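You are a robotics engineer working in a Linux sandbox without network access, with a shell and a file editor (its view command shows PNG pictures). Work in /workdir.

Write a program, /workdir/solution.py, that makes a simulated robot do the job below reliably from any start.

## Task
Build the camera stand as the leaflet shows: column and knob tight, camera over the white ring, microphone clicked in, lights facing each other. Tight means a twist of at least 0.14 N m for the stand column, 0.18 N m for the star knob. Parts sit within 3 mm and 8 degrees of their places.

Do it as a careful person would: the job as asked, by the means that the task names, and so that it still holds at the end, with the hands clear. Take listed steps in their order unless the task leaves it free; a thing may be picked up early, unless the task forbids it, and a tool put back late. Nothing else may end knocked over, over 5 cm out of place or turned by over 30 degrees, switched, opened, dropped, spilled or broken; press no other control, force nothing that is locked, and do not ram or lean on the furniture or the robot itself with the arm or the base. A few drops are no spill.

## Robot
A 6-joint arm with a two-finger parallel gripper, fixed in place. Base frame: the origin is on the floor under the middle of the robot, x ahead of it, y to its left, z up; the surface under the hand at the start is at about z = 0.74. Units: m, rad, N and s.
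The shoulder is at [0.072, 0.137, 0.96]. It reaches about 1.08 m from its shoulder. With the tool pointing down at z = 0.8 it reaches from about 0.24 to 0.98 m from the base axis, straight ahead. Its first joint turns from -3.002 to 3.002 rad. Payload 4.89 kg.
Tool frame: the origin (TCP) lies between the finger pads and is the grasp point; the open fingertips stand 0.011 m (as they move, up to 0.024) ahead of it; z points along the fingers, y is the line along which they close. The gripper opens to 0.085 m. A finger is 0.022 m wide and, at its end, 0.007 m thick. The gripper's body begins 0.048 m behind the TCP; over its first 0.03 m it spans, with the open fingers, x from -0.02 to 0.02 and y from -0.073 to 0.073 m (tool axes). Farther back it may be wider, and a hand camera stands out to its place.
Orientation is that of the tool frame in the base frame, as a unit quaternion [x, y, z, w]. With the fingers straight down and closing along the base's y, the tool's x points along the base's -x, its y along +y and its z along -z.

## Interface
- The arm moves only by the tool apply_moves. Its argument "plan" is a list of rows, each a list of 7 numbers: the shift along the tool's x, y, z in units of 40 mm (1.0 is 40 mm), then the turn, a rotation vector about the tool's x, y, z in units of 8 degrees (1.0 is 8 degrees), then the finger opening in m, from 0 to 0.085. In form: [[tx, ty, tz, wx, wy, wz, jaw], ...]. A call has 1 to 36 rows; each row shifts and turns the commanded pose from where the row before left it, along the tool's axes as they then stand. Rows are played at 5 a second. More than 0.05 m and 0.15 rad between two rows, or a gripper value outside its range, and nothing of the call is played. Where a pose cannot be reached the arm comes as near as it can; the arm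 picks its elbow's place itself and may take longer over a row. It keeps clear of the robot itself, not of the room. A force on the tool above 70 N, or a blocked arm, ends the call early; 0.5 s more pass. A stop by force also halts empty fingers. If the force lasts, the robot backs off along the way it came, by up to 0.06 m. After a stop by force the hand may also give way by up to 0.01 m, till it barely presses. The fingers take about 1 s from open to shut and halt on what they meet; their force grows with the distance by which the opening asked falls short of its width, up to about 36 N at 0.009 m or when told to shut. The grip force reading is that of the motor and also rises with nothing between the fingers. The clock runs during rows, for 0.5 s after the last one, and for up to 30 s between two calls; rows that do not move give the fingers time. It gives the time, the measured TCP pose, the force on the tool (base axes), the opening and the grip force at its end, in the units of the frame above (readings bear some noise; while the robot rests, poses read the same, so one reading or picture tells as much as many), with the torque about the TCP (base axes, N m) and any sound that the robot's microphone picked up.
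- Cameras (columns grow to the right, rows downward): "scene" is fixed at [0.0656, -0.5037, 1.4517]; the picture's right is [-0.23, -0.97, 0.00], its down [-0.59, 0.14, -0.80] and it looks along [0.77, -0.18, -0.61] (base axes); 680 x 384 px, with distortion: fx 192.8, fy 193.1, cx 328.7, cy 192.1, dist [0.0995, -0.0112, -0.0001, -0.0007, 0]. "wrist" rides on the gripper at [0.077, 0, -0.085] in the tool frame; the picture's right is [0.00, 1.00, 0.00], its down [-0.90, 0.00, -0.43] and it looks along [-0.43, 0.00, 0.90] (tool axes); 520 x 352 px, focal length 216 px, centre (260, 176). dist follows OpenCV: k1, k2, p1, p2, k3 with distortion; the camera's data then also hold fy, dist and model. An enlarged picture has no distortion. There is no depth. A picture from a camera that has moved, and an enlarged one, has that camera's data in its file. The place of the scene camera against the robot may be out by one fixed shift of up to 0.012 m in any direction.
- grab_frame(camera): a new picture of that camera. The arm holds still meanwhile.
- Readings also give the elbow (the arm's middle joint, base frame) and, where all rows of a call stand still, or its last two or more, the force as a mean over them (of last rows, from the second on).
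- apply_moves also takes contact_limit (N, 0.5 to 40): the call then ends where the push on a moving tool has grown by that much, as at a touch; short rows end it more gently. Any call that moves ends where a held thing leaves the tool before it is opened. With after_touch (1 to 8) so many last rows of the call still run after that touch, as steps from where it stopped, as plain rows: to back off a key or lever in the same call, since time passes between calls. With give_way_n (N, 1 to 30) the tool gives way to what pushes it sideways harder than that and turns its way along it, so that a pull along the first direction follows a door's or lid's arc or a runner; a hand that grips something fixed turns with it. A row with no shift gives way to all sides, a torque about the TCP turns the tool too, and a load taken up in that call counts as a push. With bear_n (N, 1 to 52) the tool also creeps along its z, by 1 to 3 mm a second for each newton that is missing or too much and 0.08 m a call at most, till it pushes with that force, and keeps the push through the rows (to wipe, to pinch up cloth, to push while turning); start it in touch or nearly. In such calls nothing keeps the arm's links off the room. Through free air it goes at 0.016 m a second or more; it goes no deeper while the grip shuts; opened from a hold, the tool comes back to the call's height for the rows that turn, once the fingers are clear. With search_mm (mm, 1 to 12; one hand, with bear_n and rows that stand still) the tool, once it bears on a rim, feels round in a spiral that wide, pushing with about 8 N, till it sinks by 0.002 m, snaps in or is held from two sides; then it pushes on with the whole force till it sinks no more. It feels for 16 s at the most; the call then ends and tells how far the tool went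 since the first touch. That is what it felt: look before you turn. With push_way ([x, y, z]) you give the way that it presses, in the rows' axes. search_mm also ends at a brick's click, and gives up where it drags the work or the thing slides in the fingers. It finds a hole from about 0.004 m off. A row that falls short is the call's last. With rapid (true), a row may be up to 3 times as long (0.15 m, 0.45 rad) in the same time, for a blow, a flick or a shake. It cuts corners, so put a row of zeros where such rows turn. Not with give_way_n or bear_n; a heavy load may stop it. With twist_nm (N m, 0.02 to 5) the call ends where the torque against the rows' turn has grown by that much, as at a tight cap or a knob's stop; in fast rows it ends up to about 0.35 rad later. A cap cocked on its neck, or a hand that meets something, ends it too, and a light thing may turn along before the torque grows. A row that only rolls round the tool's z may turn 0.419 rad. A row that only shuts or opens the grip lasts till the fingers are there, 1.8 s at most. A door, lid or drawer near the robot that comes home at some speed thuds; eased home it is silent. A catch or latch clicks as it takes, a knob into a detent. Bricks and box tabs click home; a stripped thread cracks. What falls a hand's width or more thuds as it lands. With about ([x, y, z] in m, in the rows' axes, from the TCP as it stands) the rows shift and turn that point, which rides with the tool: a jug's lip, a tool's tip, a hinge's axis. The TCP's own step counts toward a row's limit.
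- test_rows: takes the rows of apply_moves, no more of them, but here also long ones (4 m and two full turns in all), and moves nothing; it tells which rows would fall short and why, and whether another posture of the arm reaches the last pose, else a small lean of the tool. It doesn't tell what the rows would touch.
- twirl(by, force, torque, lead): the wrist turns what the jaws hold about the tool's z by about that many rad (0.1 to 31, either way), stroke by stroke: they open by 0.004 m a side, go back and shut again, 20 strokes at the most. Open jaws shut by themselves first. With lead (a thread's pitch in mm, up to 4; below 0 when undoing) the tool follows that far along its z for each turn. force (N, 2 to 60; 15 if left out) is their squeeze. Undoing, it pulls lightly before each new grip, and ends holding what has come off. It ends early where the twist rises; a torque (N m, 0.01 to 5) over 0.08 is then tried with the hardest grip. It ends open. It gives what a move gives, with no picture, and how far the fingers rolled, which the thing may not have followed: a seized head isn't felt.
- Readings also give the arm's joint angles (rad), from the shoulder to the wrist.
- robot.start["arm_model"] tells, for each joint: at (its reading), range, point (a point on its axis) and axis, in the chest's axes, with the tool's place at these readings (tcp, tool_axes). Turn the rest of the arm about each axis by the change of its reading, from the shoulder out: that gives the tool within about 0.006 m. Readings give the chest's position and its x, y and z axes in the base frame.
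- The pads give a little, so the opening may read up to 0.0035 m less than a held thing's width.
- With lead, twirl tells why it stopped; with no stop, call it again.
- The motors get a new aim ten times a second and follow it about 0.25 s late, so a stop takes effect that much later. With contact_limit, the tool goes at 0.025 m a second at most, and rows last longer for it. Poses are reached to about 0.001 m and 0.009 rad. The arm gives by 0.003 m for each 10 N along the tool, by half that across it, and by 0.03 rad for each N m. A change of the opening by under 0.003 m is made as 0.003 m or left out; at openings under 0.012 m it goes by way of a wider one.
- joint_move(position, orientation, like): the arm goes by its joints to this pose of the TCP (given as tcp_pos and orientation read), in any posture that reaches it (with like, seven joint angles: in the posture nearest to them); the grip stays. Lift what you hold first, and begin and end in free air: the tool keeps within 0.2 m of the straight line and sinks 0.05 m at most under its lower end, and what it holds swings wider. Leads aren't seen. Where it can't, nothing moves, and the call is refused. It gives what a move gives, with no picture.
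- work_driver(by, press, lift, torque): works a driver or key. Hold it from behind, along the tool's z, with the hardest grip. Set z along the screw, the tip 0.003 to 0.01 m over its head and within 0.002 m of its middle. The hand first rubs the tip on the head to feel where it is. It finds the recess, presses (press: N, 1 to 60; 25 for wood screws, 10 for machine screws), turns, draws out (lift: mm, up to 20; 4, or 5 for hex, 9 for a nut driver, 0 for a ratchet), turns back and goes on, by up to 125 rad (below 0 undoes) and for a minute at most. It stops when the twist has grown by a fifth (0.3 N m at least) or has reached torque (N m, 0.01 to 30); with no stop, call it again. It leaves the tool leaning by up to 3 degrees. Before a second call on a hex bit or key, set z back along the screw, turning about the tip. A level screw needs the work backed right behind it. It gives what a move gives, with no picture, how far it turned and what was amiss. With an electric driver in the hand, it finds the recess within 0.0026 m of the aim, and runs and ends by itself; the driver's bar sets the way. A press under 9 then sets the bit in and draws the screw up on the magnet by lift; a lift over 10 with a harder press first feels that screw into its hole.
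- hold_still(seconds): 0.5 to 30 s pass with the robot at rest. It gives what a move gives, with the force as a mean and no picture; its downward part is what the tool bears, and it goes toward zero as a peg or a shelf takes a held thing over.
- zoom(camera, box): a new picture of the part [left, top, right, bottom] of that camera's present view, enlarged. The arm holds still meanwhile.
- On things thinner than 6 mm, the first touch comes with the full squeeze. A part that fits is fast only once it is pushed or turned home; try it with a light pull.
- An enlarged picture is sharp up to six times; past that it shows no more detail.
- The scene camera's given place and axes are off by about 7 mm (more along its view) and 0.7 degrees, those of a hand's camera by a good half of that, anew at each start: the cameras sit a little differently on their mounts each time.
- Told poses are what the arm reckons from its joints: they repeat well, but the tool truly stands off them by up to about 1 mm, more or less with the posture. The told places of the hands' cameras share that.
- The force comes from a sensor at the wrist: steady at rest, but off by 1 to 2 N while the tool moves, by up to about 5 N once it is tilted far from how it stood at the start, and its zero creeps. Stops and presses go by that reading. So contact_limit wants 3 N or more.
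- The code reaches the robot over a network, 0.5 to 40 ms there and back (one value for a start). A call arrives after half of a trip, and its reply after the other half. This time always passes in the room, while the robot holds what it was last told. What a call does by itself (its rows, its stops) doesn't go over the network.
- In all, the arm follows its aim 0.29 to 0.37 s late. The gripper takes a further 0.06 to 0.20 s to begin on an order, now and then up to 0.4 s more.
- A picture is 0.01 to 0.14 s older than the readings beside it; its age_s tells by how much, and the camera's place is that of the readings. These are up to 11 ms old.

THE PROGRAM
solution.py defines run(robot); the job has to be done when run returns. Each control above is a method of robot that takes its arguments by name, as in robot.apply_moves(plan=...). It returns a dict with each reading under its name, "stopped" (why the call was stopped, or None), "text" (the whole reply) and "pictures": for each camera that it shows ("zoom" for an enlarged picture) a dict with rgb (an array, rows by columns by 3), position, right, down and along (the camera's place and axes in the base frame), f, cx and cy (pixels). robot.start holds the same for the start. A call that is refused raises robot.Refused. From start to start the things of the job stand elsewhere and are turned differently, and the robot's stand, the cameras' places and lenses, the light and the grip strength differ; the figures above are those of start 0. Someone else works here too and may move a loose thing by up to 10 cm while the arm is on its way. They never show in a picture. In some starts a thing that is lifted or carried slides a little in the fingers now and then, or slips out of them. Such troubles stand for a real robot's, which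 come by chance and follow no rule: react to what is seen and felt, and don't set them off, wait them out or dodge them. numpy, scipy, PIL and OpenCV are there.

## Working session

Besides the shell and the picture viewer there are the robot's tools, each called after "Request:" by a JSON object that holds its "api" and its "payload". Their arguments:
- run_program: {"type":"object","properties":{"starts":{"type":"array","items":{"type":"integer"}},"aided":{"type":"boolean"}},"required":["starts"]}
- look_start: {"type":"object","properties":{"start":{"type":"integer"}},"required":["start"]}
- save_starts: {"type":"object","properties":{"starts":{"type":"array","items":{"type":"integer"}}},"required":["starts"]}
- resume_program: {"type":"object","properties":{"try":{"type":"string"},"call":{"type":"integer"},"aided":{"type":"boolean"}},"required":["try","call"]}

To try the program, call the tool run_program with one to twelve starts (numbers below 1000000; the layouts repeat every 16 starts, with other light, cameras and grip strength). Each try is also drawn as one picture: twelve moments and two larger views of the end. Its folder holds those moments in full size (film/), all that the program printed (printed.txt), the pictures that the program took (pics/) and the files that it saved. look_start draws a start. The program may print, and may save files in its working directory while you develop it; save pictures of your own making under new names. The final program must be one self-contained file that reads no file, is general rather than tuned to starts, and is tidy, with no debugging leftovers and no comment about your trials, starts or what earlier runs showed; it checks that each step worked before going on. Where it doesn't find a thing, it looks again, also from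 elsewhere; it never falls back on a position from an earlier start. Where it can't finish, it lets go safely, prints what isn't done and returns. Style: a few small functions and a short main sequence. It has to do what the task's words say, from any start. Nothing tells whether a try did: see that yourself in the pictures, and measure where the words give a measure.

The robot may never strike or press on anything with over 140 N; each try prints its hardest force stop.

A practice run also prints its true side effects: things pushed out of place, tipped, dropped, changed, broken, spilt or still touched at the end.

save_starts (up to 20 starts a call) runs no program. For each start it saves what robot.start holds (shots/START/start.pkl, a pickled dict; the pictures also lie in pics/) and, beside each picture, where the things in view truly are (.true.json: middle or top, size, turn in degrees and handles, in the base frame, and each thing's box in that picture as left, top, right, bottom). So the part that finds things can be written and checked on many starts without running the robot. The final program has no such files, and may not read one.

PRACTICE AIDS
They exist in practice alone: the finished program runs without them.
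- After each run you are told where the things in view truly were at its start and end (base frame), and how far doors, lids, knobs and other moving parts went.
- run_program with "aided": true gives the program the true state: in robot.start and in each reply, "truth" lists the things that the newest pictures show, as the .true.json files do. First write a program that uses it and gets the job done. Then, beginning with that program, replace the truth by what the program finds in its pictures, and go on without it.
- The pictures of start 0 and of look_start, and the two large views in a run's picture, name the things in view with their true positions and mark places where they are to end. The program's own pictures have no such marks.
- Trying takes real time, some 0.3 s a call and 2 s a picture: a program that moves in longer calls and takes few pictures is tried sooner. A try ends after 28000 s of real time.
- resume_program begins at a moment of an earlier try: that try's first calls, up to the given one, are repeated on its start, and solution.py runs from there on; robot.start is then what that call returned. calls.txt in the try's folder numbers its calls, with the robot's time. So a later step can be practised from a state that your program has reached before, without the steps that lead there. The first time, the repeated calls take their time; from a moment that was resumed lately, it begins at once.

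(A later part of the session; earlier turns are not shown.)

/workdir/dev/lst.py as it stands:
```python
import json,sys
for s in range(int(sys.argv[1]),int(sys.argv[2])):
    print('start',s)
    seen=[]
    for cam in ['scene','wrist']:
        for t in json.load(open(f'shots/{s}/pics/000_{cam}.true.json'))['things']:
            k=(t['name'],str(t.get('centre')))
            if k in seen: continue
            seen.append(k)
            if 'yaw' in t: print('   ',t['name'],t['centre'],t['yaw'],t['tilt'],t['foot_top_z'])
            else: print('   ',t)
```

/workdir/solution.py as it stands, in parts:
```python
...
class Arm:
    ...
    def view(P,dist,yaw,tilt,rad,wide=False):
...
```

View /workdir/dev/t.png

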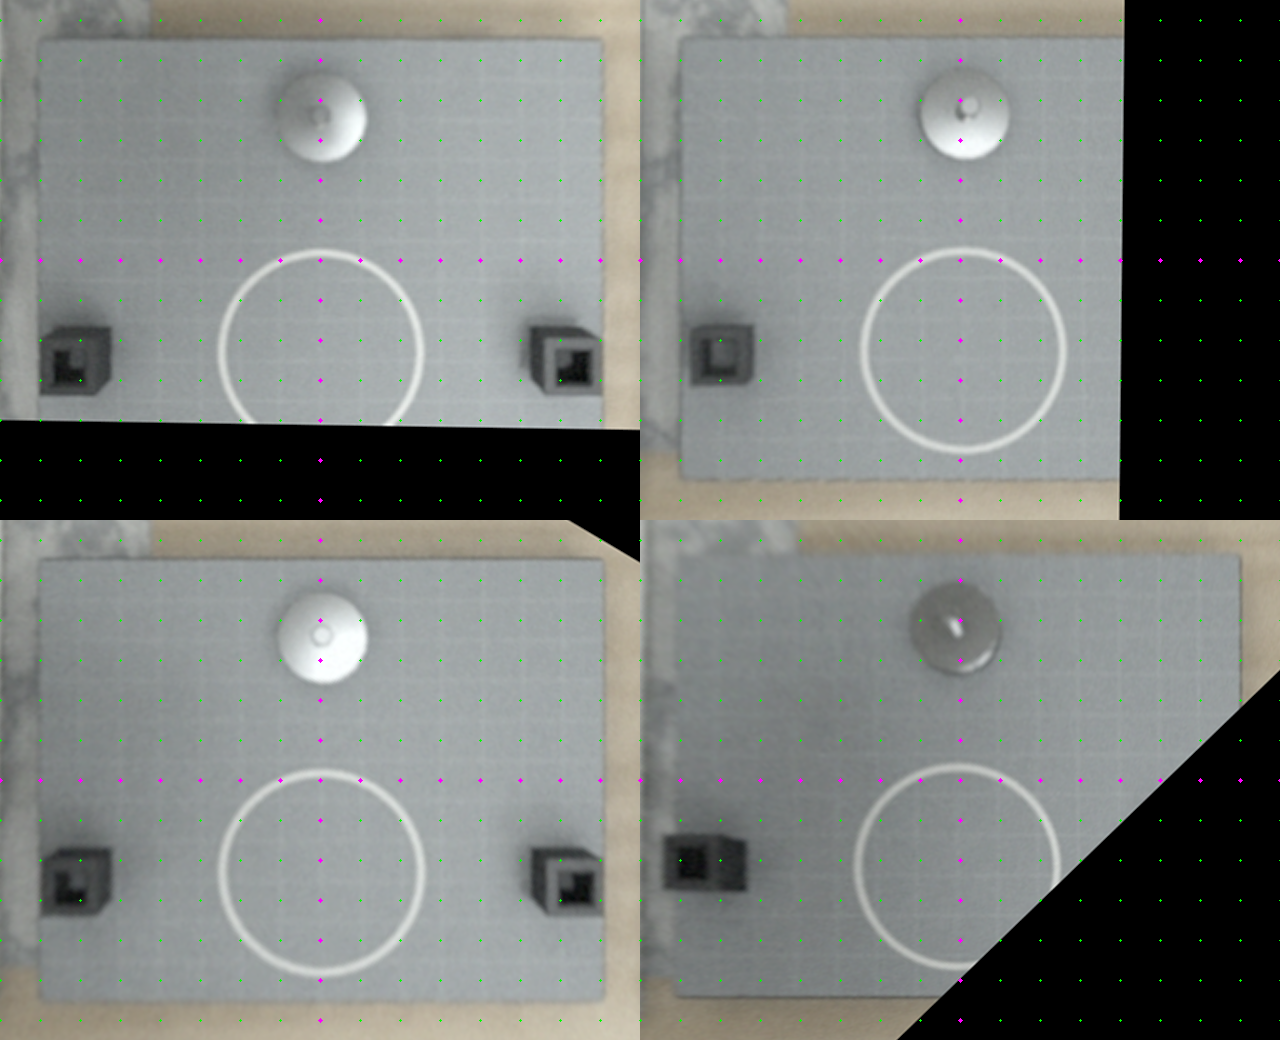

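```bash
mkdir -p /workdir/src; cd /workdir; cat > src/a_geom.py <<'E'
"""Builds the camera stand of the leaflet from the parts that lie on the table.

Every thing is a model made of boxes and discs. The models are fitted to the edges in the wrist camera's pictures,
and grasps and paths are checked against them. Poses are 4 x 4 matrices; the models' sizes are given in mm.
"""
from collections import namedtuple
from itertools import product

import cv2
import numpy as np
from scipy.spatial.transform import Rotation

MM = 0.001
DEG = np.pi / 180
X, Y, Z = np.eye(3)
TABLE = 0.74


class Trouble(Exception):
    """A step did not work out."""


# ---------------------------------------------------------------- geometry

def shift(offset):
    pose = np.eye(4)
    pose[:3, 3] = offset
    return pose


def turn(vector):
    pose = np.eye(4)
    pose[:3, :3] = Rotation.from_rotvec(vector).as_matrix()
    return pose


def turn_about(point, vector):
    return shift(point) @ turn(vector) @ shift(-np.asarray(point))


def inverse(pose):
    return np.linalg.inv(pose)


def carry(pose, points):
    return points @ np.swapaxes(pose[..., :3, :3], -1, -2) + (pose[:3, 3] if pose.ndim == 2 else pose[..., None, :3, 3])


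def unit(vectors):
    return vectors / (np.linalg.norm(vectors, axis=-1, keepdims=True) + 1e-12)


def length(vectors):
    return np.linalg.norm(vectors, axis=-1)


def rotation_between(a, b):
    """The rotation vector, in the axes of pose a, that turns a into b."""
    return Rotation.from_matrix(a[:3, :3].T @ b[:3, :3]).as_rotvec()


def swing(a, b):
    """The shortest rotation vector that turns direction a into direction b."""
    across = np.cross(a, b)
    return unit(across) * np.arctan2(length(across), np.dot(a, b))


def ramp(values, low, high):
    return np.clip((values - low) / (high - low), 0, 1)


def grid(*axes):
    return np.stack(np.meshgrid(*axes, indexing="ij"), -1).reshape(-1, len(axes))


E
cat > src/b_shape.py <<'E'
# ---------------------------------------------------------------- models

PLAIN, BLACK, RED, ORANGE, BRASS, WHITE, HOLE, BLUE, HIDDEN = range(9)
Solid = namedtuple("Solid", "round centre half paint fillet mark")


def box(wide, deep, low, high, paint, at=(0, 0), fillet=0.0, round=False, mark=0):
    return Solid(round, np.array([*at, (low + high) / 2]) * MM, np.array([wide, deep, high - low]) * MM / 2,
                 paint, fillet * MM, mark)


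def disc(across, low, high, paint, at=(0, 0), fillet=0.0):
    return box(across, across, low, high, paint, at, fillet, round=True)


def mark(across, height, paint, at=(0, 0), facing=1, round=True):
    """An outline on a level face: the mouth of a hole or a printed line."""
    return box(across, across, height, height, paint, at, round=round, mark=facing)


def spread(half, spacing):
    count = max(2, int(2 * half / spacing))
    return ((np.arange(count) + 0.5) / count * 2 - 1) * half


def edges_of(solid, spacing):
    """Yields (point, tangent, normal of one face, normal of the other, radius) along a solid's edges."""
    half = solid.half - solid.fillet
    if solid.round:
        count = max(12, int(2 * np.pi * half[0] / spacing))
        for angle, side in product(np.arange(count) * 2 * np.pi / count, [solid.mark] if solid.mark else [1, -1]):
            out = np.array([np.cos(angle), np.sin(angle), 0])
            yield out * half[0] + side * half[2] * Z, np.cross(side * Z, out), side * Z, out, solid.fillet
        for height, side in product([] if solid.mark else spread(half[2], spacing), [1, -1]):
            yield height * Z, side * Z, 0 * Z, 0 * Z, solid.half[0]
        return
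    for (i, j), a, b in product([(2, 0), (2, 1), (0, 1)], [1, -1], [1, -1]):
        if not solid.mark or (i == 2 and a == solid.mark):
            one, other = a * np.eye(3)[i], b * np.eye(3)[j]
            tangent = np.cross(one, other)
            for step in spread(half[3 - i - j], spacing) if half[3 - i - j] > 1.5 * MM else []:
                yield (one + other) * half + step * tangent, tangent, one, other, solid.fillet


class Shape:
    """A union of upright boxes and discs."""

    def __init__(self, *solids, spacing=2.5):
        self.solids = solids
        bodies = [s for s in solids if not s.mark]
        self.round, self.centres, self.halves, self.paints = (np.array([s[k] for s in bodies]) for k in range(4))
        self.low, self.high = (self.centres - self.halves).min(0), (self.centres + self.halves).max(0)
        self.middle, self.radius = (self.low + self.high) / 2, length(self.high - self.low) / 2
        rows = [(s.centre + p, t, a, b * (not s.mark) + a * abs(s.mark), r, s.paint, k)
                for k, s in enumerate(solids) if s.paint != HIDDEN for p, t, a, b, r in edges_of(s, spacing * MM)]
        self.edges = [np.array(column) for column in zip(*rows)]

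    def distance(self, points):
        """Signed distance of points from the surface."""
        best = np.full(points.shape[:-1], np.inf)
        for is_round, centre, half in zip(self.round, self.centres, self.halves):
            x, y, z = np.moveaxis(np.abs(points - centre), -1, 0)
            x, y = (np.hypot(x, y) - half[0], -1.0) if is_round else (x - half[0], y - half[1])
            z = z - half[2]
            outside = np.sqrt(np.maximum(x, 0) ** 2 + np.maximum(y, 0) ** 2 + np.maximum(z, 0) ** 2)
            best = np.minimum(best, outside + np.minimum(np.maximum(np.maximum(x, y), z), 0))
        return best

    def pierce(self, starts, ways):
        """Where lines enter and leave each solid; a line that misses leaves before it enters."""
        start = starts[:, None] - self.centres
        way = np.where(np.abs(ways) < 1e-9, 1e-9, ways)[:, None]
        one, other = (-self.halves - start) / way, (self.halves - start) / way
        enter, leave = np.minimum(one, other).max(-1), np.maximum(one, other).min(-1)
        a, b = (way[..., :2] ** 2).sum(-1), (start * way)[..., :2].sum(-1)
        square = b * b - a * ((start[..., :2] ** 2).sum(-1) - self.halves[:, 0] ** 2)
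        root = np.sign(square) * np.sqrt(np.abs(square))
        return (np.where(self.round, np.maximum(enter, (-b - root) / a), enter),
                np.where(self.round, np.minimum(leave, (-b + root) / a), leave))

    def hides(self, points, eye, beyond=0.0):
        enter, leave = self.pierce(points, unit(eye - points))
        return ((leave > enter) & (leave > beyond) & (enter < length(eye - points)[:, None])).any(1)

    def outline(self, eye):
        """The edges that show from the eye: points, tangents, outward normals, paints and the solids' numbers."""
        points, tangents, one, other, radii, paints, owners = self.edges
        sight = unit(eye - points)
        a, b = (one * sight).sum(1), (other * sight).sum(1)
        side, printed = ~one.any(1), (one == other).all(1) & one.any(1)
        crease = (a > 0.1) & (b > 0.1) & (printed | ((radii == 0) & (paints == PLAIN)))
        normals = unit(np.cross(tangents, sight)) * np.where((a < 0) & (b > 0), -1, 1)[:, None]
        points = points + normals * radii[:, None]
        enter, leave = self.pierce(points + 0.4 * MM * (normals * ~crease[:, None] + (one + other) * crease[:, None]), sight)
        hit = leave > enter
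        alike = hit & (self.paints == paints[:, None]) & (paints != PLAIN)[:, None]
        shows = ((a * b < 0) | side | crease) & ~(hit & (leave > 0)).any(1) & ~alike.any(1)
        shows &= np.abs((tangents * sight).sum(1)) < 0.93
        return points[shows], tangents[shows], normals[shows], paints[shows], owners[shows]


E
cat > src/d_view.py <<'E'
# ---------------------------------------------------------------- pictures and fitting

def paint_match(rgb):
    """How well colours agree with each paint, from 0 to 1; the last axis runs over the paints."""
    red, green, blue = np.moveaxis(rgb, -1, 0)
    bright, anything = rgb.max(-1), np.ones(red.shape, np.float32)
    chroma = (bright - rgb.min(-1)) / (bright + 20)
    hue = (green - blue) / (np.abs(red - blue) + 5)
    warm = ramp(chroma, 0.25, 0.42) * (red > green) * (red > blue)
    return np.stack([anything,
                     ramp(bright, 105, 70) * ramp(chroma, 0.4, 0.25),
                     warm * ramp(hue, 0.22, 0.13),
                     warm * ramp(hue, 0.1, 0.18) * ramp(hue, 0.55, 0.45),
                     warm * ramp(hue, 0.45, 0.55),
                     ramp(bright, 60, 100) * ramp(chroma, 0.35, 0.22),
                     anything,
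                     ramp((blue - red) / (blue + 20), 0.15, 0.28)], -1)


class View:
    """A picture of the wrist camera, with the hand as it stood."""
    mount_error = np.eye(4)

    def __init__(self, picture, jaw):
        self.rgb = cv2.GaussianBlur(picture["rgb"].astype(np.float32), (0, 0), 0.7)
        self.told = shift(picture["position"])
        self.told[:3, :3] = Rotation.from_matrix(np.array([picture[k] for k in ("right", "down", "along")]).T).as_matrix()
        self.focal, self.centre = picture["f"], np.array([picture["cx"], picture["cy"]]) - 0.5
        self.tool = self.told @ inverse(CAMERA_MOUNT)
        self.hand = hand_shape(jaw)

    @property
    def pose(self):
        return self.told @ View.mount_error

    def project(self, points):
        local = carry(inverse(self.pose), points)
        depth = np.maximum(local[..., 2], 0.01)
        return local[..., :2] / depth[..., None] * self.focal + self.centre, depth

    def contains(self, pixels, margin=2):
        return ((pixels > margin) & (pixels < np.array(self.rgb.shape[1::-1]) - 1 - margin)).all(-1)

    def colours(self, pixels):
        return cv2.remap(self.rgb, pixels.astype(np.float32), None, cv2.INTER_LINEAR, borderMode=cv2.BORDER_REPLICATE)


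Edges = namedtuple("Edges", "points pulls offsets strength pixel owners")


def measure_edges(shape, pose, view, reach, others=(), held=False):
    """Looks across each visible edge of a model for edges in the picture that suit its paint."""
    eye = view.pose[:3, 3]
    points, tangents, normals, paints, owners = shape.outline(carry(inverse(pose), eye))
    points, tangents, normals = carry(pose, points), tangents @ pose[:3, :3].T, normals @ pose[:3, :3].T
    pixels, depth = view.project(points)
    shows = view.contains(pixels, 4)
    for other, other_pose in [(view.hand, view.tool), *others]:
        back = inverse(other_pose)
        shows[shows] = ~other.hides(carry(back, points[shows]), carry(back, eye), 0.0 if other is view.hand else 2.5 * MM)
    if shows.sum() < 6:
        return None
    points, tangents, normals, paints, owners, pixels = (a[shows] for a in (points, tangents, normals, paints, owners, pixels))
    along = unit(view.project(points + tangents * MM)[0] - pixels)
    across = along[:, ::-1] * [1, -1]
    gain = ((view.project(points + normals * 0.1 * MM)[0] - pixels) * across).sum(1) / (0.1 * MM)
    across, pixel = across * np.sign(gain)[:, None], 1 / np.abs(gain)
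    stride = max(1.0, reach / np.median(pixel) / 25)
    count = int(np.clip(reach / np.median(pixel) / stride, 3, 25))
    steps = np.arange(-count - 3, count + 4) * stride
    line = pixels[:, None] + steps[:, None] * across[:, None]
    profile = sum(view.colours(line + k * along[:, None]) for k in (-2, -1, 0, 1, 2)) / 5
    change = (profile[:, 2:] - profile[:, :-2]) / (profile[:, 2:] + profile[:, :-2] + 60).mean(-1, keepdims=True)
    polarity = np.select([np.isin(paints, (BLACK, HOLE)), paints == WHITE], [1, -1], 0)[:, None]
    slope = np.where(polarity != 0, np.maximum(change.mean(-1) * polarity, 0), length(change) / 1.7)
    before, here, after = slope[:, 1:-3], slope[:, 2:-2], slope[:, 3:-1]
    inside = np.take_along_axis(paint_match(profile[:, :-6]), paints[:, None, None], -1)[..., 0]
    strength = (here >= before) * (here > after) * here ** 2 / (here ** 2 + 0.025 ** 2) * inside
    fraction = np.clip((after - before) / (2 * (2 * here - before - after) + 1e-9), -0.5, 0.5)
    offsets = (steps[3:-3] + fraction * stride) * pixel[:, None]
    return Edges(points, normals, offsets, strength * (0.6 + 0.4 * ramp(here, 0, 0.15)), pixel * stride, owners)


def pull(edges, moved, width):
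    """For each model edge: the offset of the picture's edge that it is drawn to, and the weight of that."""
    width = np.maximum(width, 0.9 * edges.pixel)[:, None]
    weights = edges.strength * np.exp(-0.5 * ((edges.offsets - moved[:, None]) / width) ** 2)
    total = weights.sum(1)
    return (weights * edges.offsets).sum(1) / (total + 1e-9), np.minimum(weights.max(1), 1) / width[:, 0] ** 2


def solve(found, jacobians, prior, drift, reach, last):
    """Annealed least squares over the edges of several views, with a prior that undoes the drift so far."""
    step = np.zeros(len(prior))
    for width in np.geomspace(reach * 0.6, last, 7):
        matrix, vector = prior.copy(), -prior @ drift
        for edges, jacobian in zip(found, jacobians):
            offsets, weights = pull(edges, jacobian @ step, width)
            matrix += jacobian.T @ (jacobian * weights[:, None])
            vector += jacobian.T @ (weights * offsets)
        step = np.linalg.solve(matrix, vector)
    return step


def rigid_jacobian(edges, centre):
    return np.hstack([edges.pulls, np.cross(edges.points - centre, edges.pulls)])


def agreement(shape, pose, views, others=(), width=0.6 * MM):
    """The share of a model's visible edges that the pictures bear out, and their number."""
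    found = [e for e in (measure_edges(shape, pose, v, 3 * width, others) for v in views) if e]
    support = [(e.strength * np.exp(-0.5 * (e.offsets / np.maximum(width, e.pixel)[:, None]) ** 2)).max(1) for e in found]
    return (np.concatenate(support).mean(), sum(map(len, support))) if found else (0.0, 0)


def fit(shape, pose, views, slack, reach, others=(), axes=np.eye(3), centre=None):
    """Moves a model onto the pictures' edges. slack: the spread of its pose along and about the given axes."""
    basis = np.kron(np.eye(2), axes)
    prior = basis @ np.diag(1 / np.square(slack)) @ basis.T
    drift, centre = np.zeros(6), shape.middle if centre is None else centre
    while True:
        found = [e for e in (measure_edges(shape, pose, v, reach, others) for v in views) if e]
        point = carry(pose, centre)
        step = solve(found, [rigid_jacobian(e, point) for e in found], prior, drift, reach, max(reach / 6, 0.25 * MM))
        pose, drift = shift(step[:3]) @ turn_about(point, step[3:]) @ pose, drift + step
        if reach < 1.3 * MM:
            return pose
        reach *= 0.55


E
cat > src/c_parts.py <<'E'
CAMERA_MOUNT = shift([0.0768, 0, -0.0845]) @ turn(-25.5 * DEG * Y) @ turn(90 * DEG * Z)


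def fingertip(jaw):
    """How far the fingertips stand ahead of the TCP at this opening."""
    return np.sqrt(0.0575 ** 2 - (jaw / 2 - 0.0055) ** 2) - 0.033


def hand_shape(jaw, margin=1.0):
    """The fingers, their links and the palm, in the tool frame."""
    tip, gap = fingertip(jaw) / MM, jaw / MM / 2
    solids = [box(76, 76, -140, -48, HIDDEN, round=True)]
    for side in (1, -1):
        solids += [box(22 + 2 * margin, 8 + 2 * margin, tip - 38, tip + margin, HIDDEN, (0, side * (gap + 4))),
                   box(40, 32, tip - 75, tip - 36, HIDDEN, (0, side * (gap + 15)))]
    return Shape(*solids)


BASE = Shape(box(280, 220, 0, 15, PLAIN), disc(44, 15, 19, PLAIN, (0, 70)), disc(10, 19, 29, PLAIN, (0, 70)),
             mark(104, 15, WHITE, (0, -45)), mark(96, 15, HOLE, (0, -45)),
             *[s for x in (-120, 120) for s in (box(28, 28, 15, 41, BLACK, (x, -45)), mark(19, 41, HOLE, (x, -45), round=False))],
             spacing=4)
COLUMN = Shape(disc(28, 0, 90, PLAIN), disc(30, 90, 130, BLACK), disc(12, 130, 171, PLAIN), disc(8, 171, 185, PLAIN))
COLLAR = Shape(disc(34, 0, 16, RED, fillet=0.5), mark(13, 16, PLAIN), mark(13, 0, PLAIN, facing=-1))
WASHER = Shape(disc(28, 0, 9, BRASS, fillet=0.5), mark(13, 9, PLAIN), mark(13, 0, PLAIN, facing=-1))
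WEIGHT = Shape(disc(34, 0, 22, PLAIN), mark(10, 22, PLAIN), mark(10, 0, PLAIN, facing=-1))
KNOB = Shape(disc(22, 0, 12, BLACK), disc(40, 12, 30, BLACK, fillet=2))
CUBE = Shape(disc(26, -4, 0, BLACK), box(42, 42, 0, 40, ORANGE, fillet=3), box(34, 34, 39, 40.3, BLACK))
POST = Shape(box(14, 14, 0, 100, PLAIN))
LIGHT = Shape(box(26, 26, 0, 18, BLACK), box(54, 24, 18, 56, BLACK, fillet=2.5), box(48, 2, 21, 53, WHITE, (0, 13)))
ARM = Shape(disc(32, 0, 18, BLACK), mark(13, 18, HOLE), box(20, 176, 0, 12, BLACK, (0, -2)), disc(8, 12, 34, PLAIN, (0, 75)),
            disc(14, 12, 22, PLAIN, (0, -60)), box(52, 52, 0, 18, BLACK, (0, -115)))
MIC = Shape(disc(6, 0, 14, BRASS), disc(16, 14, 36, BLACK), disc(22, 36, 64, BLACK, fillet=5))


E
cat > dev/core.py <<'E'
import glob,json,sys,os,pickle,time
_src=''.join(open(f).read() for f in sorted(glob.glob('/workdir/src/*.py')))
open('/workdir/dev/_all.py','w').write(_src)
exec(compile(_src,'/workdir/dev/_all.py','exec'))
np.set_printoptions(precision=4,suppress=True,linewidth=200)
def load(f,jaw=0.085):
    j=json.load(open(f[:-4]+'.json')); j={k:(np.array(v) if isinstance(v,list) else v) for k,v in j.items()}
    j['rgb']=cv2.imread(f)[...,::-1].copy(); v=View(j,jaw); v.name=f; v.raw=j['rgb']; return v
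def save(f,im): cv2.imwrite(f,np.ascontiguousarray(im[...,::-1]))
def tile(ims,cols):
    h=max(i.shape[0] for i in ims);w=max(i.shape[1] for i in ims)
    ims=[cv2.copyMakeBorder(i,0,h-i.shape[0],0,w-i.shape[1],0) for i in ims]
    while len(ims)%cols: ims.append(ims[0]*0)
    return np.vstack([np.hstack(ims[i:i+cols]) for i in range(0,len(ims),cols)])
def draw(view,items,sc=1,gamma=0.8,others=()):
    im=(255*(view.raw/255.)**gamma).astype(np.uint8)
    if sc!=1: im=cv2.resize(im,None,fx=sc,fy=sc,interpolation=cv2.INTER_CUBIC)
    for shape,pose in items:
        e=measure_edges(shape,pose,view,2*MM,[o for o in list(others) if o[1] is not pose])
        if e is None: continue
        sup=(e.strength*np.exp(-0.5*(e.offsets/np.maximum(.6*MM,e.pixel)[:,None])**2)).max(1)
        for p,s in zip((view.project(e.points)[0]+.5)*sc-.5,sup):
            cv2.circle(im,tuple(int(round(x*4)) for x in p),4,(0,255,0) if s>.35 else (255,0,255),-1,cv2.LINE_AA,2)
    return im
def ortho(v,pose,w,h,res,grid=0.01,gamma=.7):
    xs=np.arange(-w,w,res);ys=np.arange(h,-h,-res)
    P=pose[:3,3]+xs[None,:,None]*pose[:3,0]+ys[:,None,None]*pose[:3,1]
    im=cv2.remap(v.raw,v.project(P)[0].astype(np.float32),None,cv2.INTER_CUBIC)
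    im=(255*(im/255.)**gamma).astype(np.uint8)
    if grid:
        for k in range(-int(w/grid),int(w/grid)+1):
            for l in range(-int(h/grid),int(h/grid)+1):
                cv2.circle(im,(int(round((k*grid+w)/res)),int(round((h-l*grid)/res))),2 if k==0 or l==0 else 1,(255,0,255) if k==0 or l==0 else (0,255,0),-1)
    return im
def fitdims(make,P,poses,viewsets,free,slack=[.005]*3+[.1]*3,reaches=(4,3,2,1.5,1,1,1),mount=False):
    """make(P)->Shape ; joint fit of poses (one for each view set), dims, optionally the mount"""
    P=dict(P); poses=list(poses); n=len(poses); nf=len(free); N=6*n+nf+6
    prior=np.diag(1/np.square(list(slack)*n+[3*MM]*nf+([5*MM]*3+[.01]*3 if mount else [1e-8]*6)))
    drift=np.zeros(N)
    for reach in reaches:
        S=make(P); found=[];Js=[]
        dS=[make({**P,k:P[k]+0.01}).solids for k in free]
        for i,(pose,views) in enumerate(zip(poses,viewsets)):
            for v in views:
                e=measure_edges(S,pose,v,reach*MM)
                if e is None: continue
                J=np.zeros((len(e.points),N)); J[:,6*i:6*i+6]=rigid_jacobian(e,carry(pose,S.middle))
                loc=carry(inverse(pose),e.points); nl=e.pulls@pose[:3,:3]
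                c=np.array([s.centre for s in S.solids])[e.owners];h=np.array([s.half for s in S.solids])[e.owners]
                u=np.where(h>1e-6,(loc-c)/np.maximum(h,1e-6),0)
                for k,sol in enumerate(dS):
                    c2=np.array([s.centre for s in sol])[e.owners];h2=np.array([s.half for s in sol])[e.owners]
                    J[:,6*n+k]=(((c2-c)+u*(h2-h))*nl).sum(1)/(0.01*MM)
                J[:,-6:]=-rigid_jacobian(e,v.pose[:3,3])@np.kron(np.eye(2),v.pose[:3,:3])
                found.append(e);Js.append(J)
        st=solve(found,Js,prior,drift*0,reach*MM,max(reach/6,.25)*MM)
        for i in range(n): poses[i]=shift(st[6*i:6*i+3])@turn_about(carry(poses[i],S.middle),st[6*i+3:6*i+6])@poses[i]
        for k,name in enumerate(free): P[name]+=st[6*n+k]/MM
        View.mount_error=View.mount_error@shift(st[-6:-3])@turn(st[-3:])
    print({k:round(float(P[k]),2) for k in free})
    return P,poses
def me(): return np.r_[View.mount_error[:3,3]/MM,Rotation.from_matrix(View.mount_error[:3,:3]).as_rotvec()/DEG]
def ps(p): return np.r_[p[:3,3],Rotation.from_matrix(p[:3,:3]).as_euler('xyz')/DEG]
E
cat > dev/d1.py <<'E'
from core import *
V=[load(f) for f in sorted(glob.glob('/workdir/runs/005_start3/pics/*.png')) if 'scene' not in f]
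m=np.load('/workdir/dev/m3.npy'); View.mount_error=shift(m[:3])@turn(m[3:])
def mk(p):
    return Shape(box(280, 220, 0, p['h'], PLAIN), disc(p['fd'], p['h'], p['fh'], PLAIN, (0, p['sy'])), disc(p['sd'], p['fh'], p['sh'], PLAIN, (0, p['sy'])),
             mark(p['ro'], p['h'], WHITE, (0, p['ry'])), mark(p['ri'], p['h'], HOLE, (0, p['ry'])),
             *[s for x in (-p['x'], p['x']) for s in (box(p['w'], p['w'], p['h'], p['t'], BLACK, (x, p['y'])), mark(p['m'], p['t'], HOLE, (x, p['y']), round=False))],spacing=3)
P=dict(h=15,fd=44,fh=19,sy=70,sd=10,sh=29,ro=104,ri=96,ry=-45,x=120,y=-45,w=28,t=41,m=19)
pose=shift([.576,-.135,.74])@turn(-89*DEG*Z)
P,(pose,)=fitdims(mk,P,[pose],[V[1:10]],list(P),slack=[.005]*3+[.002,.002,.1],reaches=(6,5,4,3,2,1.5,1,1,1),mount=True)
print(ps(pose),me())
save('/workdir/dev/t.png',tile([draw(v,[(mk(P),pose)]) for v in V[1:10]],3))
E
cd dev; time python3 d1.py
```

```text
{'h': 17.3, 'fd': 42.79, 'fh': 23.42, 'sy': 71.19, 'sd': 8.76, 'sh': 23.5, 'ro': 102.61, 'ri': 93.83, 'ry': -44.17, 'x': 115.52, 'y': -43.86, 'w': 25.53, 't': 40.02, 'm': 25.79}
[  0.5756  -0.1356   0.7407   0.1919  -0.008  -89.0587] [-1.0675 -1.6473 -0.3022  0.0068  0.5214  0.0434]
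real	0m4.145s
user	0m4.017s
sys	0m0.177s
```

View /workdir/dev/t.png

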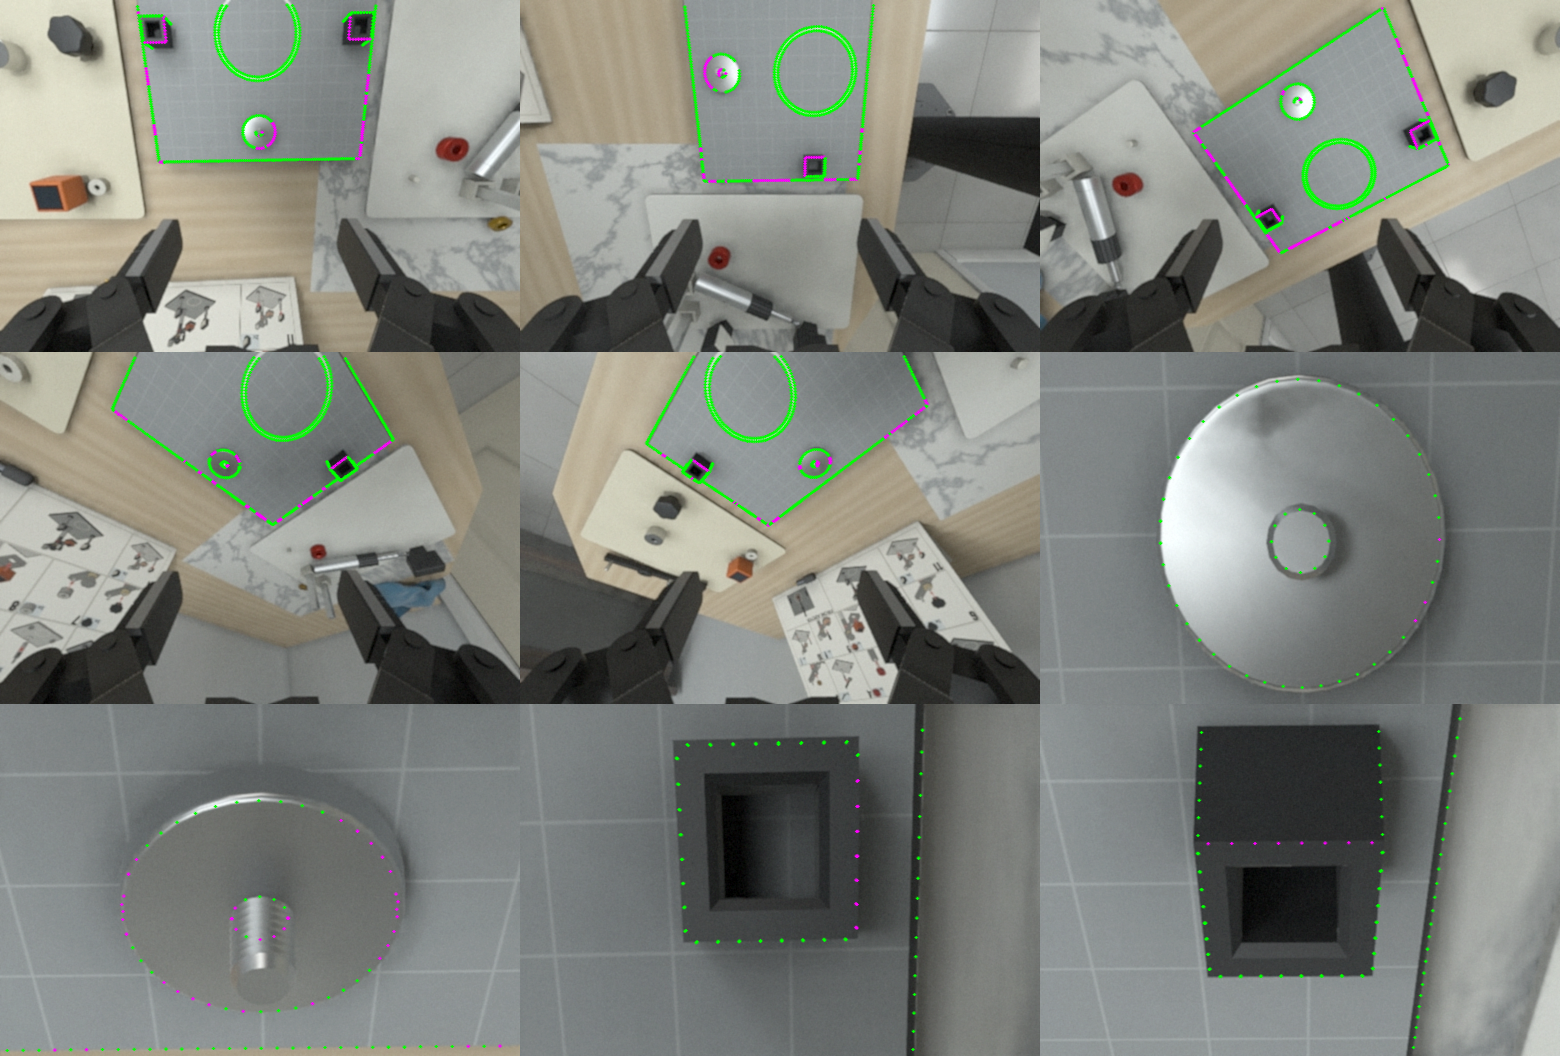

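View /workdir/runs/005_start3/film.png

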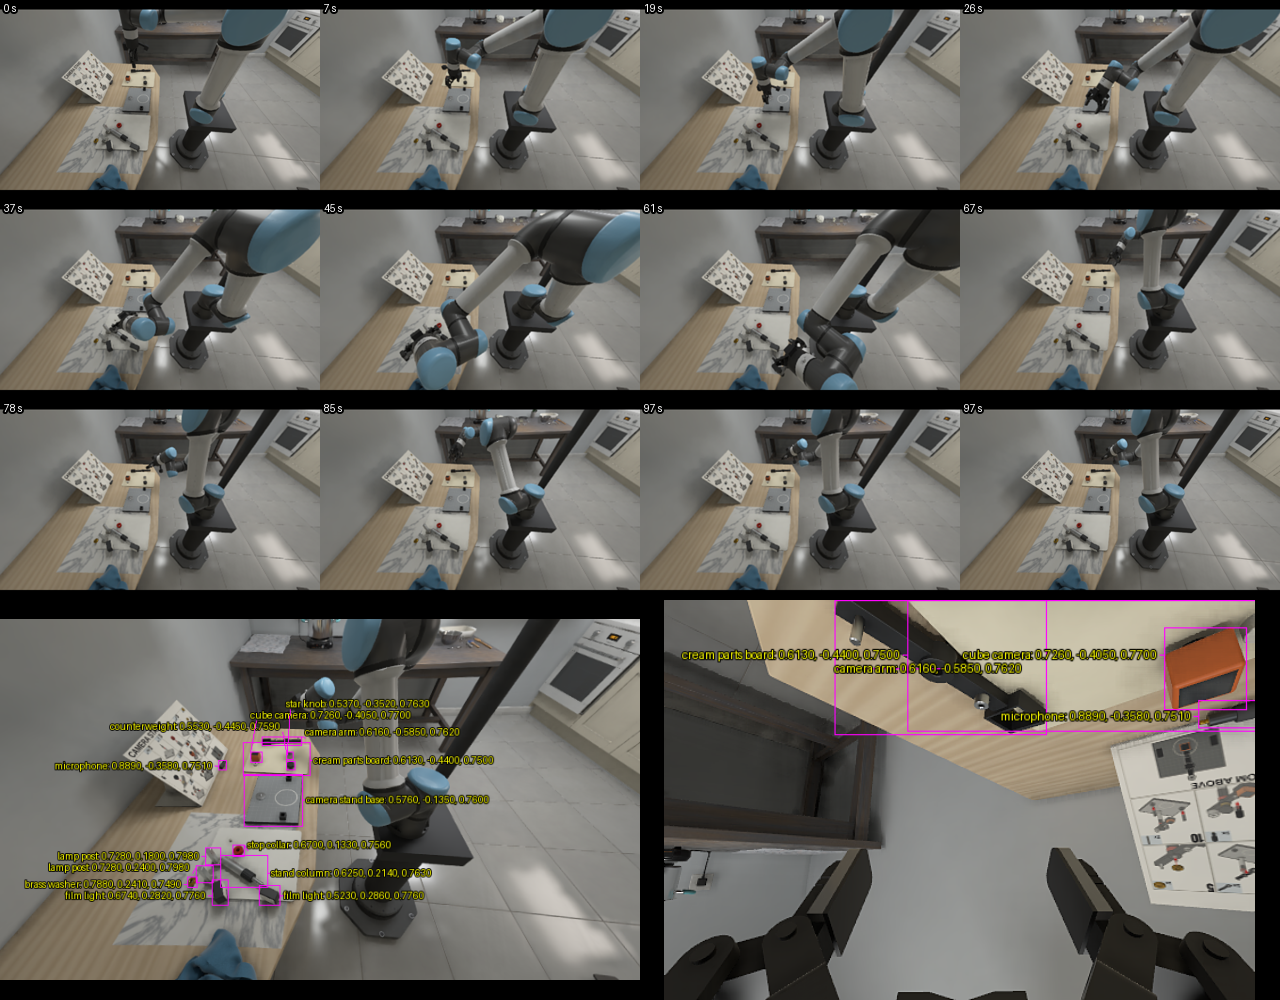

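```bash
cd /workdir; python3 dev/lst.py 0 0; python3 - <<'E'
import pickle
for s in range(16):
    d=pickle.load(open(f'shots/{s}/start.pkl','rb')); print(s,d['pictures']['scene']['position'],d['tcp_pos'])
E
```

```text
0 [ 0.0656 -0.5037  1.4517] [0.6042, 0.0881, 1.09]
1 [ 0.4118 -0.6456  1.2882] [0.3997, -0.278, 1.0791]
2 [ 0.0675 -0.4948  1.2953] [0.4303, -0.1596, 1.0341]
3 [0.4007 0.4866 1.449 ] [0.5591, -0.1599, 1.0891]
4 [ 0.0557 -0.6407  1.4471] [0.5006, -0.3965, 1.079]
5 [ 0.4065 -0.4875  1.2895] [0.4122, 0.2094, 1.0131]
6 [0.0583 0.4872 1.2909] [0.4893, -0.0559, 1.0039]
7 [ 0.4054 -0.4938  1.2856] [0.6086, -0.1437, 1.0602]
8 [ 0.4091 -0.6407  1.4486] [0.4644, -0.1637, 1.0759]
9 [ 0.2255 -0.4913  1.4467] [0.5201, 0.2759, 1.0288]
10 [ 0.4128 -0.5017  1.4485] [0.337, -0.2845, 1.055]
11 [ 0.0627 -0.6432  1.4499] [0.5319, 0.3402, 0.9934]
12 [0.4074 0.4864 1.4511] [0.4113, -0.2908, 0.9972]
13 [ 0.4026 -0.6407  1.4463] [0.3811, -0.2893, 1.0697]
14 [ 0.2314 -0.6423  1.4492] [0.5565, 0.0636, 1.0145]
15 [0.063  0.4926 1.4506] [0.5583, 0.0487, 1.0411]
```

```bash
cd /workdir; cat > src/f_arm.py <<'E'
# ---------------------------------------------------------------- the arm

SHOULDER = np.array([0.06, 0, 0.96])
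UPPER_ARM, FOREARM, SIDE_OFFSET, WRIST_LINK, TOOL_LENGTH = 0.425, 0.392, 0.1333, 0.1, 0.242
DOWN = turn(np.pi * Y)


def wrist_axes(position, pointing):
    """The wrist centre, the arm's forward and sideways directions and the axis of the second wrist joint."""
    wrist = position - TOOL_LENGTH * pointing - SHOULDER
    heading = np.arctan2(wrist[..., 1], wrist[..., 0]) - np.arcsin(np.minimum(SIDE_OFFSET / length(wrist[..., :2]), 1))
    forward = np.stack([np.cos(heading), np.sin(heading), 0 * heading], -1)
    sideways = np.cross(Z, forward)
    return wrist + SHOULDER, forward, sideways, unit(np.cross(pointing, sideways))


def posture(poses):
    """For tool poses: the room left to the joints' limits (rad), the last joint's angle, and the wrist's and elbow's places."""
    pointing = poses[..., :3, 2]
    wrist, forward, sideways, axis = wrist_axes(poses[..., :3, 3], pointing)
    knuckle = wrist - WRIST_LINK * axis
    out, up = ((knuckle - SHOULDER) * forward).sum(-1), knuckle[..., 2] - SHOULDER[2]
    cosine = (out ** 2 + up ** 2 - UPPER_ARM ** 2 - FOREARM ** 2) / (2 * UPPER_ARM * FOREARM)
    bend = np.arccos(np.clip(cosine, -1, 1))
    lift = np.arctan2(out, up) - np.arctan2(FOREARM * np.sin(bend), UPPER_ARM + FOREARM * np.cos(bend))
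    pitch = lift + bend - np.arctan2(-axis[..., 2], (axis * forward).sum(-1))
    roll = np.arctan2((poses[..., :3, 1] * axis).sum(-1), -(poses[..., :3, 0] * axis).sum(-1))
    room = np.min([bend - 0.25, 2.6 - bend, 3.0 - np.abs(roll), pitch + 0.2, 3.6 - pitch,
                   1.15 - np.abs(np.arcsin(np.clip((pointing * sideways).sum(-1), -1, 1)))], 0)
    elbow = SHOULDER + UPPER_ARM * (np.sin(lift)[..., None] * forward + np.cos(lift)[..., None] * Z)
    return room, roll, np.stack([wrist, knuckle, knuckle - SIDE_OFFSET * sideways, elbow], -2)


def glide(start, end, stride=0.035, swerve=0.11):
    """Poses on a straight line after start up to end; the last joint turns the way that keeps it within its range."""
    rolls = posture(np.array([start, end]))[1]
    count = int(max(length(end[:3, 3] - start[:3, 3]) / stride,
                    (length(swing(start[:3, 2], end[:3, 2])) + abs(rolls[1] - rolls[0])) / swerve)) + 1
    share = np.arange(1, count + 1)[:, None] / count
    position = start[:3, 3] + share * (end[:3, 3] - start[:3, 3])
    pointing = Rotation.from_rotvec(share * swing(start[:3, 2], end[:3, 2])).apply(start[:3, 2].copy())
    axis, roll = wrist_axes(position, pointing)[3], rolls[0] + share * (rolls[1] - rolls[0])
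    closing = np.sin(roll) * axis + np.cos(roll) * np.cross(axis, pointing)
    poses = np.tile(np.eye(4), (count, 1, 1))
    poses[:, :3] = np.stack([np.cross(closing, pointing), closing, pointing, position], -1)
    return poses


class Arm:
    """The robot, driven by absolute poses."""

    def __init__(self, robot):
        self.robot, self.jaw = robot, 0.085
        self.note(robot.start)

    def note(self, reply):
        self.reply, self.force, self.width = reply, np.array(reply["force"]), reply["grip_width"]
        self.pose = shift(reply["tcp_pos"]) @ turn(Rotation.from_quat(reply["orientation"]).as_rotvec())
        return reply

    def rows(self, poses):
        rows = []
        for here, there in zip([self.pose, *poses], poses):
            step, spin = (inverse(here) @ there)[:3, 3], rotation_between(here, there)
            count = int(max(length(step) / 0.049, length(spin) / 0.148)) + 1
            for k in range(count):
                local = turn(-spin * k / count)[:3, :3] @ step
                rows.append([*(local / count / 0.04).tolist(), *(spin / count / (8 * DEG)).tolist(), self.jaw])
        return rows

    def play(self, rows, **options):
        for first in range(0, len(rows), 36):
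            if self.note(self.robot.apply_moves(plan=rows[first:first + 36], **options))["stopped"]:
                break
        return self.reply

    def rest(self, count=2):
        return [[0.0] * 6 + [self.jaw]] * count

    def follow(self, poses, **options):
        return self.play(self.rows(poses) + self.rest(), **options)

    def set_jaw(self, opening):
        self.jaw = float(np.clip(opening, 0, 0.085))
        return self.play(self.rest(4))

    def picture(self, point=None, radius=0.0):
        """A picture of the wrist camera, enlarged around a point if one is given."""
        if point is None:
            return View(self.robot.grab_frame(camera="wrist")["pictures"]["wrist"], self.width)
        lens = self.robot.start["pictures"]["wrist"]
        size = np.array(lens["rgb"].shape[1::-1], float)
        local = carry(inverse(self.pose @ CAMERA_MOUNT @ View.mount_error), point)
        middle = local[:2] / local[2] * lens["f"] + [lens["cx"], lens["cy"]]
        half = size / 2 * np.clip(lens["f"] * radius * length(local) / local[2] ** 2 / (size[1] / 2), 1 / 6, 0.9)
        middle = np.clip(middle, half, size - half)
        window = [*(middle - half).tolist(), *(middle + half).tolist()]
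        return View(self.robot.zoom(camera="wrist", box=window)["pictures"]["zoom"], self.width)


def viewpoint(point, distance, heading, slant, ahead=12 * DEG):
    """The tool pose whose camera sees a point from a distance, slanted from the vertical, clear of the fingers."""
    sight = turn(heading * Z) @ turn(-slant * Y) @ DOWN
    return shift(point) @ sight @ shift(-distance * Z) @ turn(ahead * Y) @ shift(-CAMERA_MOUNT[:3, 3])


E
sed -i 's/~(hit & (leave > 0)).any(1)/~(hit \& (leave > 1.2 * MM)).any(1)/' src/b_shape.py
cat > dev/mk.sh <<'E'
#!/bin/bash
# usage: mk.sh [experiment file]
cd /workdir
if [ -n "$1" ]; then cat src/*.py $1 > solution.py; else cat src/*.py > solution.py; fi
python3 -c "import ast;ast.parse(open('/workdir/solution.py').read())"
E
chmod +x dev/mk.sh
cat > dev/e1.py <<'E'
def run(robot):
    np.set_printoptions(precision=4,suppress=True,linewidth=200)
    a=Arm(robot)
    T=robot.start['truth']
    g=lambda n:[np.array(t['centre']) for t in T if t['name']==n]
    log=[]
    def view(P,dist,yaw,tilt,rad,ahead=12):
        goal=viewpoint(np.array(P),dist,yaw*DEG,tilt*DEG,ahead*DEG)
        if posture(goal)[0]<0: print('skip',yaw,tilt); return
        up=lambda p: shift([0,0,max(0,0.96-p[2,3])])@p
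        a.follow([*glide(a.pose,up(a.pose)),*glide(up(a.pose),up(goal)),*glide(up(goal),goal)])
        v=a.picture(P,rad)
        m=inverse(a.pose)@v.told
        log.append([*m[:3,3],*rotation_between(CAMERA_MOUNT,m),*(a.pose[:3,3]-goal[:3,3]),*rotation_between(goal,a.pose),posture(a.pose)[1]-a.reply['joint angles'][6]])
        if a.reply['stopped']: print(a.reply['text'])
    b=g('camera stand base')[0]
    for yaw,tilt in ((0,0),(90,0),(-90,0),(160,0),(0,45),(70,45),(-70,45),(150,25),(-140,25)):
        view(b,0.33,yaw,tilt,0.15)
    for P,rad in ((b+[0.07,0,0],0.03),(b+[-0.044,0.115,0.01],0.03)):
        for yaw,tilt in ((0,0),(0,62),(-60,62)): view(P,0.26,yaw,tilt,rad,0)
    for n,rad in (('stand column',0.1),('stop collar',0.03),('brass washer',.03),('film light',0.04),('star knob',0.03),('counterweight',0.03),('cube camera',0.035),('microphone',.04),('camera arm',0.1)):
        P=g(n)[0]
        print(n,P,len(log))
        for yaw,tilt in ((0,0),(45,62),(-45,62),(0,35)):
            view(P,0.28,yaw,tilt,rad,0 if tilt>50 else 12)
    log=np.array(log); print(log.mean(0),log.std(0),abs(log).max(0),sep='\n')
    # hand
    goal=shift([0.55,0.2,0.9])@DOWN
    up=lambda p: shift([0,0,max(0,0.96-p[2,3])])@p
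    a.follow([*glide(a.pose,up(a.pose)),*glide(up(a.pose),up(goal)),*glide(up(goal),goal)])
    for j in (.085,.05,.03,.014,0):
        print(j,a.set_jaw(j)['time_s'],a.width,a.reply['finger_force']); a.picture()
    goal=shift([b[0]-.04,b[1],0.80])@DOWN
    a.follow([*glide(a.pose,up(goal)),*glide(up(goal),goal)])
    print(a.reply['text'])
    r=a.follow(glide(a.pose,shift(-.03*Z)@a.pose,.004),contact_limit=5); print(r['text'])
    for k in range(2): r=a.play(a.rest(3)); print(r['tcp_pos'],r['force'])
    for k in range(3): r=a.follow([shift(-.001*Z)@a.pose]); print(r['tcp_pos'],r['force'])
    r=a.play(a.rest(3)); print(r['tcp_pos'],r['force'])
    r=a.follow([shift(.01*Z)@a.pose]); print(r['tcp_pos'],r['force'])
    for k in range(4): r=a.follow([shift(.0003*X)@a.pose]); print(r['tcp_pos'],r['force'])
    r=a.play(a.rest(8),bear_n=10); print(r['text'])
    r=a.play(a.rest(3)); print(r['tcp_pos'],r['force'])
    r=a.follow([shift(.01*Z)@a.pose]); print(r['tcp_pos'],r['force'])
E
dev/mk.sh dev/e1.py
```

```text
(no output)
```

Request:
{"api": "run_program", "payload": {"starts": [14], "aided": true}}

```text
start 14: the program ran to its end; ended at 264 s after 109 calls; force stops 0; side effects: none; picture: runs/006_start14/film.png
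truly, at the start (base frame, m): camera stand base middle [0.599, -0.13, 0.76], turned -92.0 degrees; stop collar middle [0.787, 0.231, 0.753], turned -108.0 degrees; camera arm middle [0.67, -0.579, 0.764], turned 120.0 degrees; brass washer middle [0.648, 0.085, 0.752], turned -18.0 degrees; counterweight middle [0.486, -0.408, 0.759], turned -179.0 degrees; cube camera middle [0.725, -0.437, 0.77], turned -50.0 degrees; lamp post middle [0.728, 0.24, 0.798], turned -90.0 degrees; film light middle [0.669, 0.182, 0.776], turned 150.0 degrees; lamp post middle [0.728, 0.18, 0.798], turned -90.0 degrees; film light middle [0.584, 0.346, 0.754], turned -1.0 degrees; stand column middle [0.595, 0.114, 0.763], turned 173.0 degrees; star knob middle [0.587, -0.367, 0.763], turned -111.0 degrees; microphone middle [0.691, -0.366, 0.759], turned 69.0 degrees; white parts board middle [0.613, 0.16, 0.754], turned -90.0 degrees
truly, at the end (base frame, m): camera stand base middle [0.599, -0.13, 0.76], turned -92.0 degrees; camera arm middle [0.67, -0.579, 0.764], turned 120.0 degrees; brass washer middle [0.648, 0.085, 0.752], turned -18.0 degrees; counterweight middle [0.486, -0.408, 0.759], turned -179.0 degrees; cube camera middle [0.725, -0.437, 0.77], turned -50.0 degrees; stand column middle [0.595, 0.114, 0.763], turned 173.0 degrees; star knob middle [0.587, -0.367, 0.763], turned -111.0 degrees; microphone middle [0.691, -0.366, 0.759], turned 69.0 degrees; white parts board middle [0.613, 0.16, 0.754], turned -90.0 degrees; cream parts board middle [0.613, -0.44, 0.75], turned -90.0 degrees; camera stand leaflet middle [0.993, -0.273, 0.873], turned -76.0 degrees
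truly, parts that move: door lever turns from 0 (shut) to 40 (open) degrees: -0 at the start, -0 to -0 on the way, -0 at the end
p -45 62
[ 0.0766 -0.0001 -0.0842  0.0008 -0.0008  0.      0.0004 -0.0008  0.0037 -0.0031  0.0054 -0.0024  0.0016]
[0.0003 0.0004 0.0002 0.001  0.0008 0.0009 0.0021 0.0026 0.0116 0.0156 0.0172 0.013  0.0014]
[0.0773 0.0008 0.0847 0.0031 0.0023 0.0023 0.0097 0.0118 0.0477 0.0736 0.0712 0.0568 0.0049]
0.085 231.7 0.0851 0.1
0.05 233.8 0.0504 0.0
0.03 235.7 0.0304 0.1
0.014 237.6 0.0144 0.1
0 239.5 0.0 22.9
time_s: 243.6
tcp_pos: [0.558, -0.1308, 0.8011]
orientation: [0.003, 1.0, -0.003, 0.0]
force: [-0.5, 0.3, -0.1]
mean force: [-0.12, -0.08, -0.31]
moment: [-0.05, -0.08, 0.02]
grip_width: 0.0
finger_force: 22.6
joint angles: [-0.518, 0.382, 0.0, 2.107, 2.491, 1.576, -0.511]
elbow: [0.201, -0.0721, 1.3541]
joints allow a turn about the tool's z of: [3.491, -2.443]
chest position: [-0.0, -0.0001, 0.96]
chest axes: [[1.0, 0.0, 0.0], [0.0, 1.0, 0.0], [0.0, 0.0, 1.0]]
time_s: 245.5
tcp_pos: [0.558, -0.1307, 0.7827]
orientation: [0.003, 1.0, -0.003, -0.001]
force: [-0.2, 0.2, 0.6]
moment: [-0.03, -0.09, 0.01]
grip_width: 0.0
finger_force: 22.8
joint angles: [-0.518, 0.424, 0.0, 2.115, 2.541, 1.576, -0.511]
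elbow: [0.2151, -0.0799, 1.3471]
joints allow a turn about the tool's z of: [3.491, -2.443]
chest position: [-0.0, -0.0001, 0.96]
chest axes: [[1.0, 0.0, 0.0], [0.0, 1.0, 0.0], [0.0, 0.0, 1.0]]
stopped in row 7: the force on the tool changed by as much as was asked; the commanded pose now lies on the row's line, as far along as the tool got
[0.5579, -0.1307, 0.7827] [-0.2, 0.5, 0.5]
[0.5579, -0.1307, 0.7827] [-0.6, 0.1, 0.3]
[0.5579, -0.1308, 0.7827] [-0.9, 0.5, 2.8]
[0.5579, -0.1308, 0.7826] [-1.3, 0.8, 5.2]
[0.5579, -0.1308, 0.7826] [-2.1, 1.1, 7.9]
[0.5579, -0.1308, 0.7826] [-2.0, 1.1, 8.0]
[0.5581, -0.1307, 0.7895] [0.0, 0.2, -0.1]
[0.5582, -0.1307, 0.7896] [0.0, 0.1, -0.2]
[0.5591, -0.1313, 0.7896] [0.4, 0.4, -0.6]
[0.5591, -0.1313, 0.7896] [0.4, 0.3, -0.6]
[0.5591, -0.1313, 0.7896] [0.2, 0.2, -0.8]
time_s: 261.8
tcp_pos: [0.5592, -0.1314, 0.7824]
orientation: [0.003, 1.0, -0.003, 0.0]
force: [-2.3, 1.0, 8.0]
mean force: [-1.91, 1.09, 7.48]
moment: [0.03, -0.06, 0.02]
grip_width: 0.0
finger_force: 21.1
joint angles: [-0.517, 0.428, 0.0, 2.11, 2.539, 1.576, -0.511]
elbow: [0.216, -0.0809, 1.3472]
joints allow a turn about the tool's z of: [3.491, -2.443]
chest position: [-0.0002, -0.0001, 0.96]
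chest axes: [[1.0, 0.0, 0.0002], [0.0, 1.0, -0.0001], [-0.0002, 0.0001, 1.0]]
[0.5592, -0.1314, 0.7824] [-2.4, 1.1, 7.9]
[0.5594, -0.1311, 0.7892] [-0.6, 0.6, -0.4]
```

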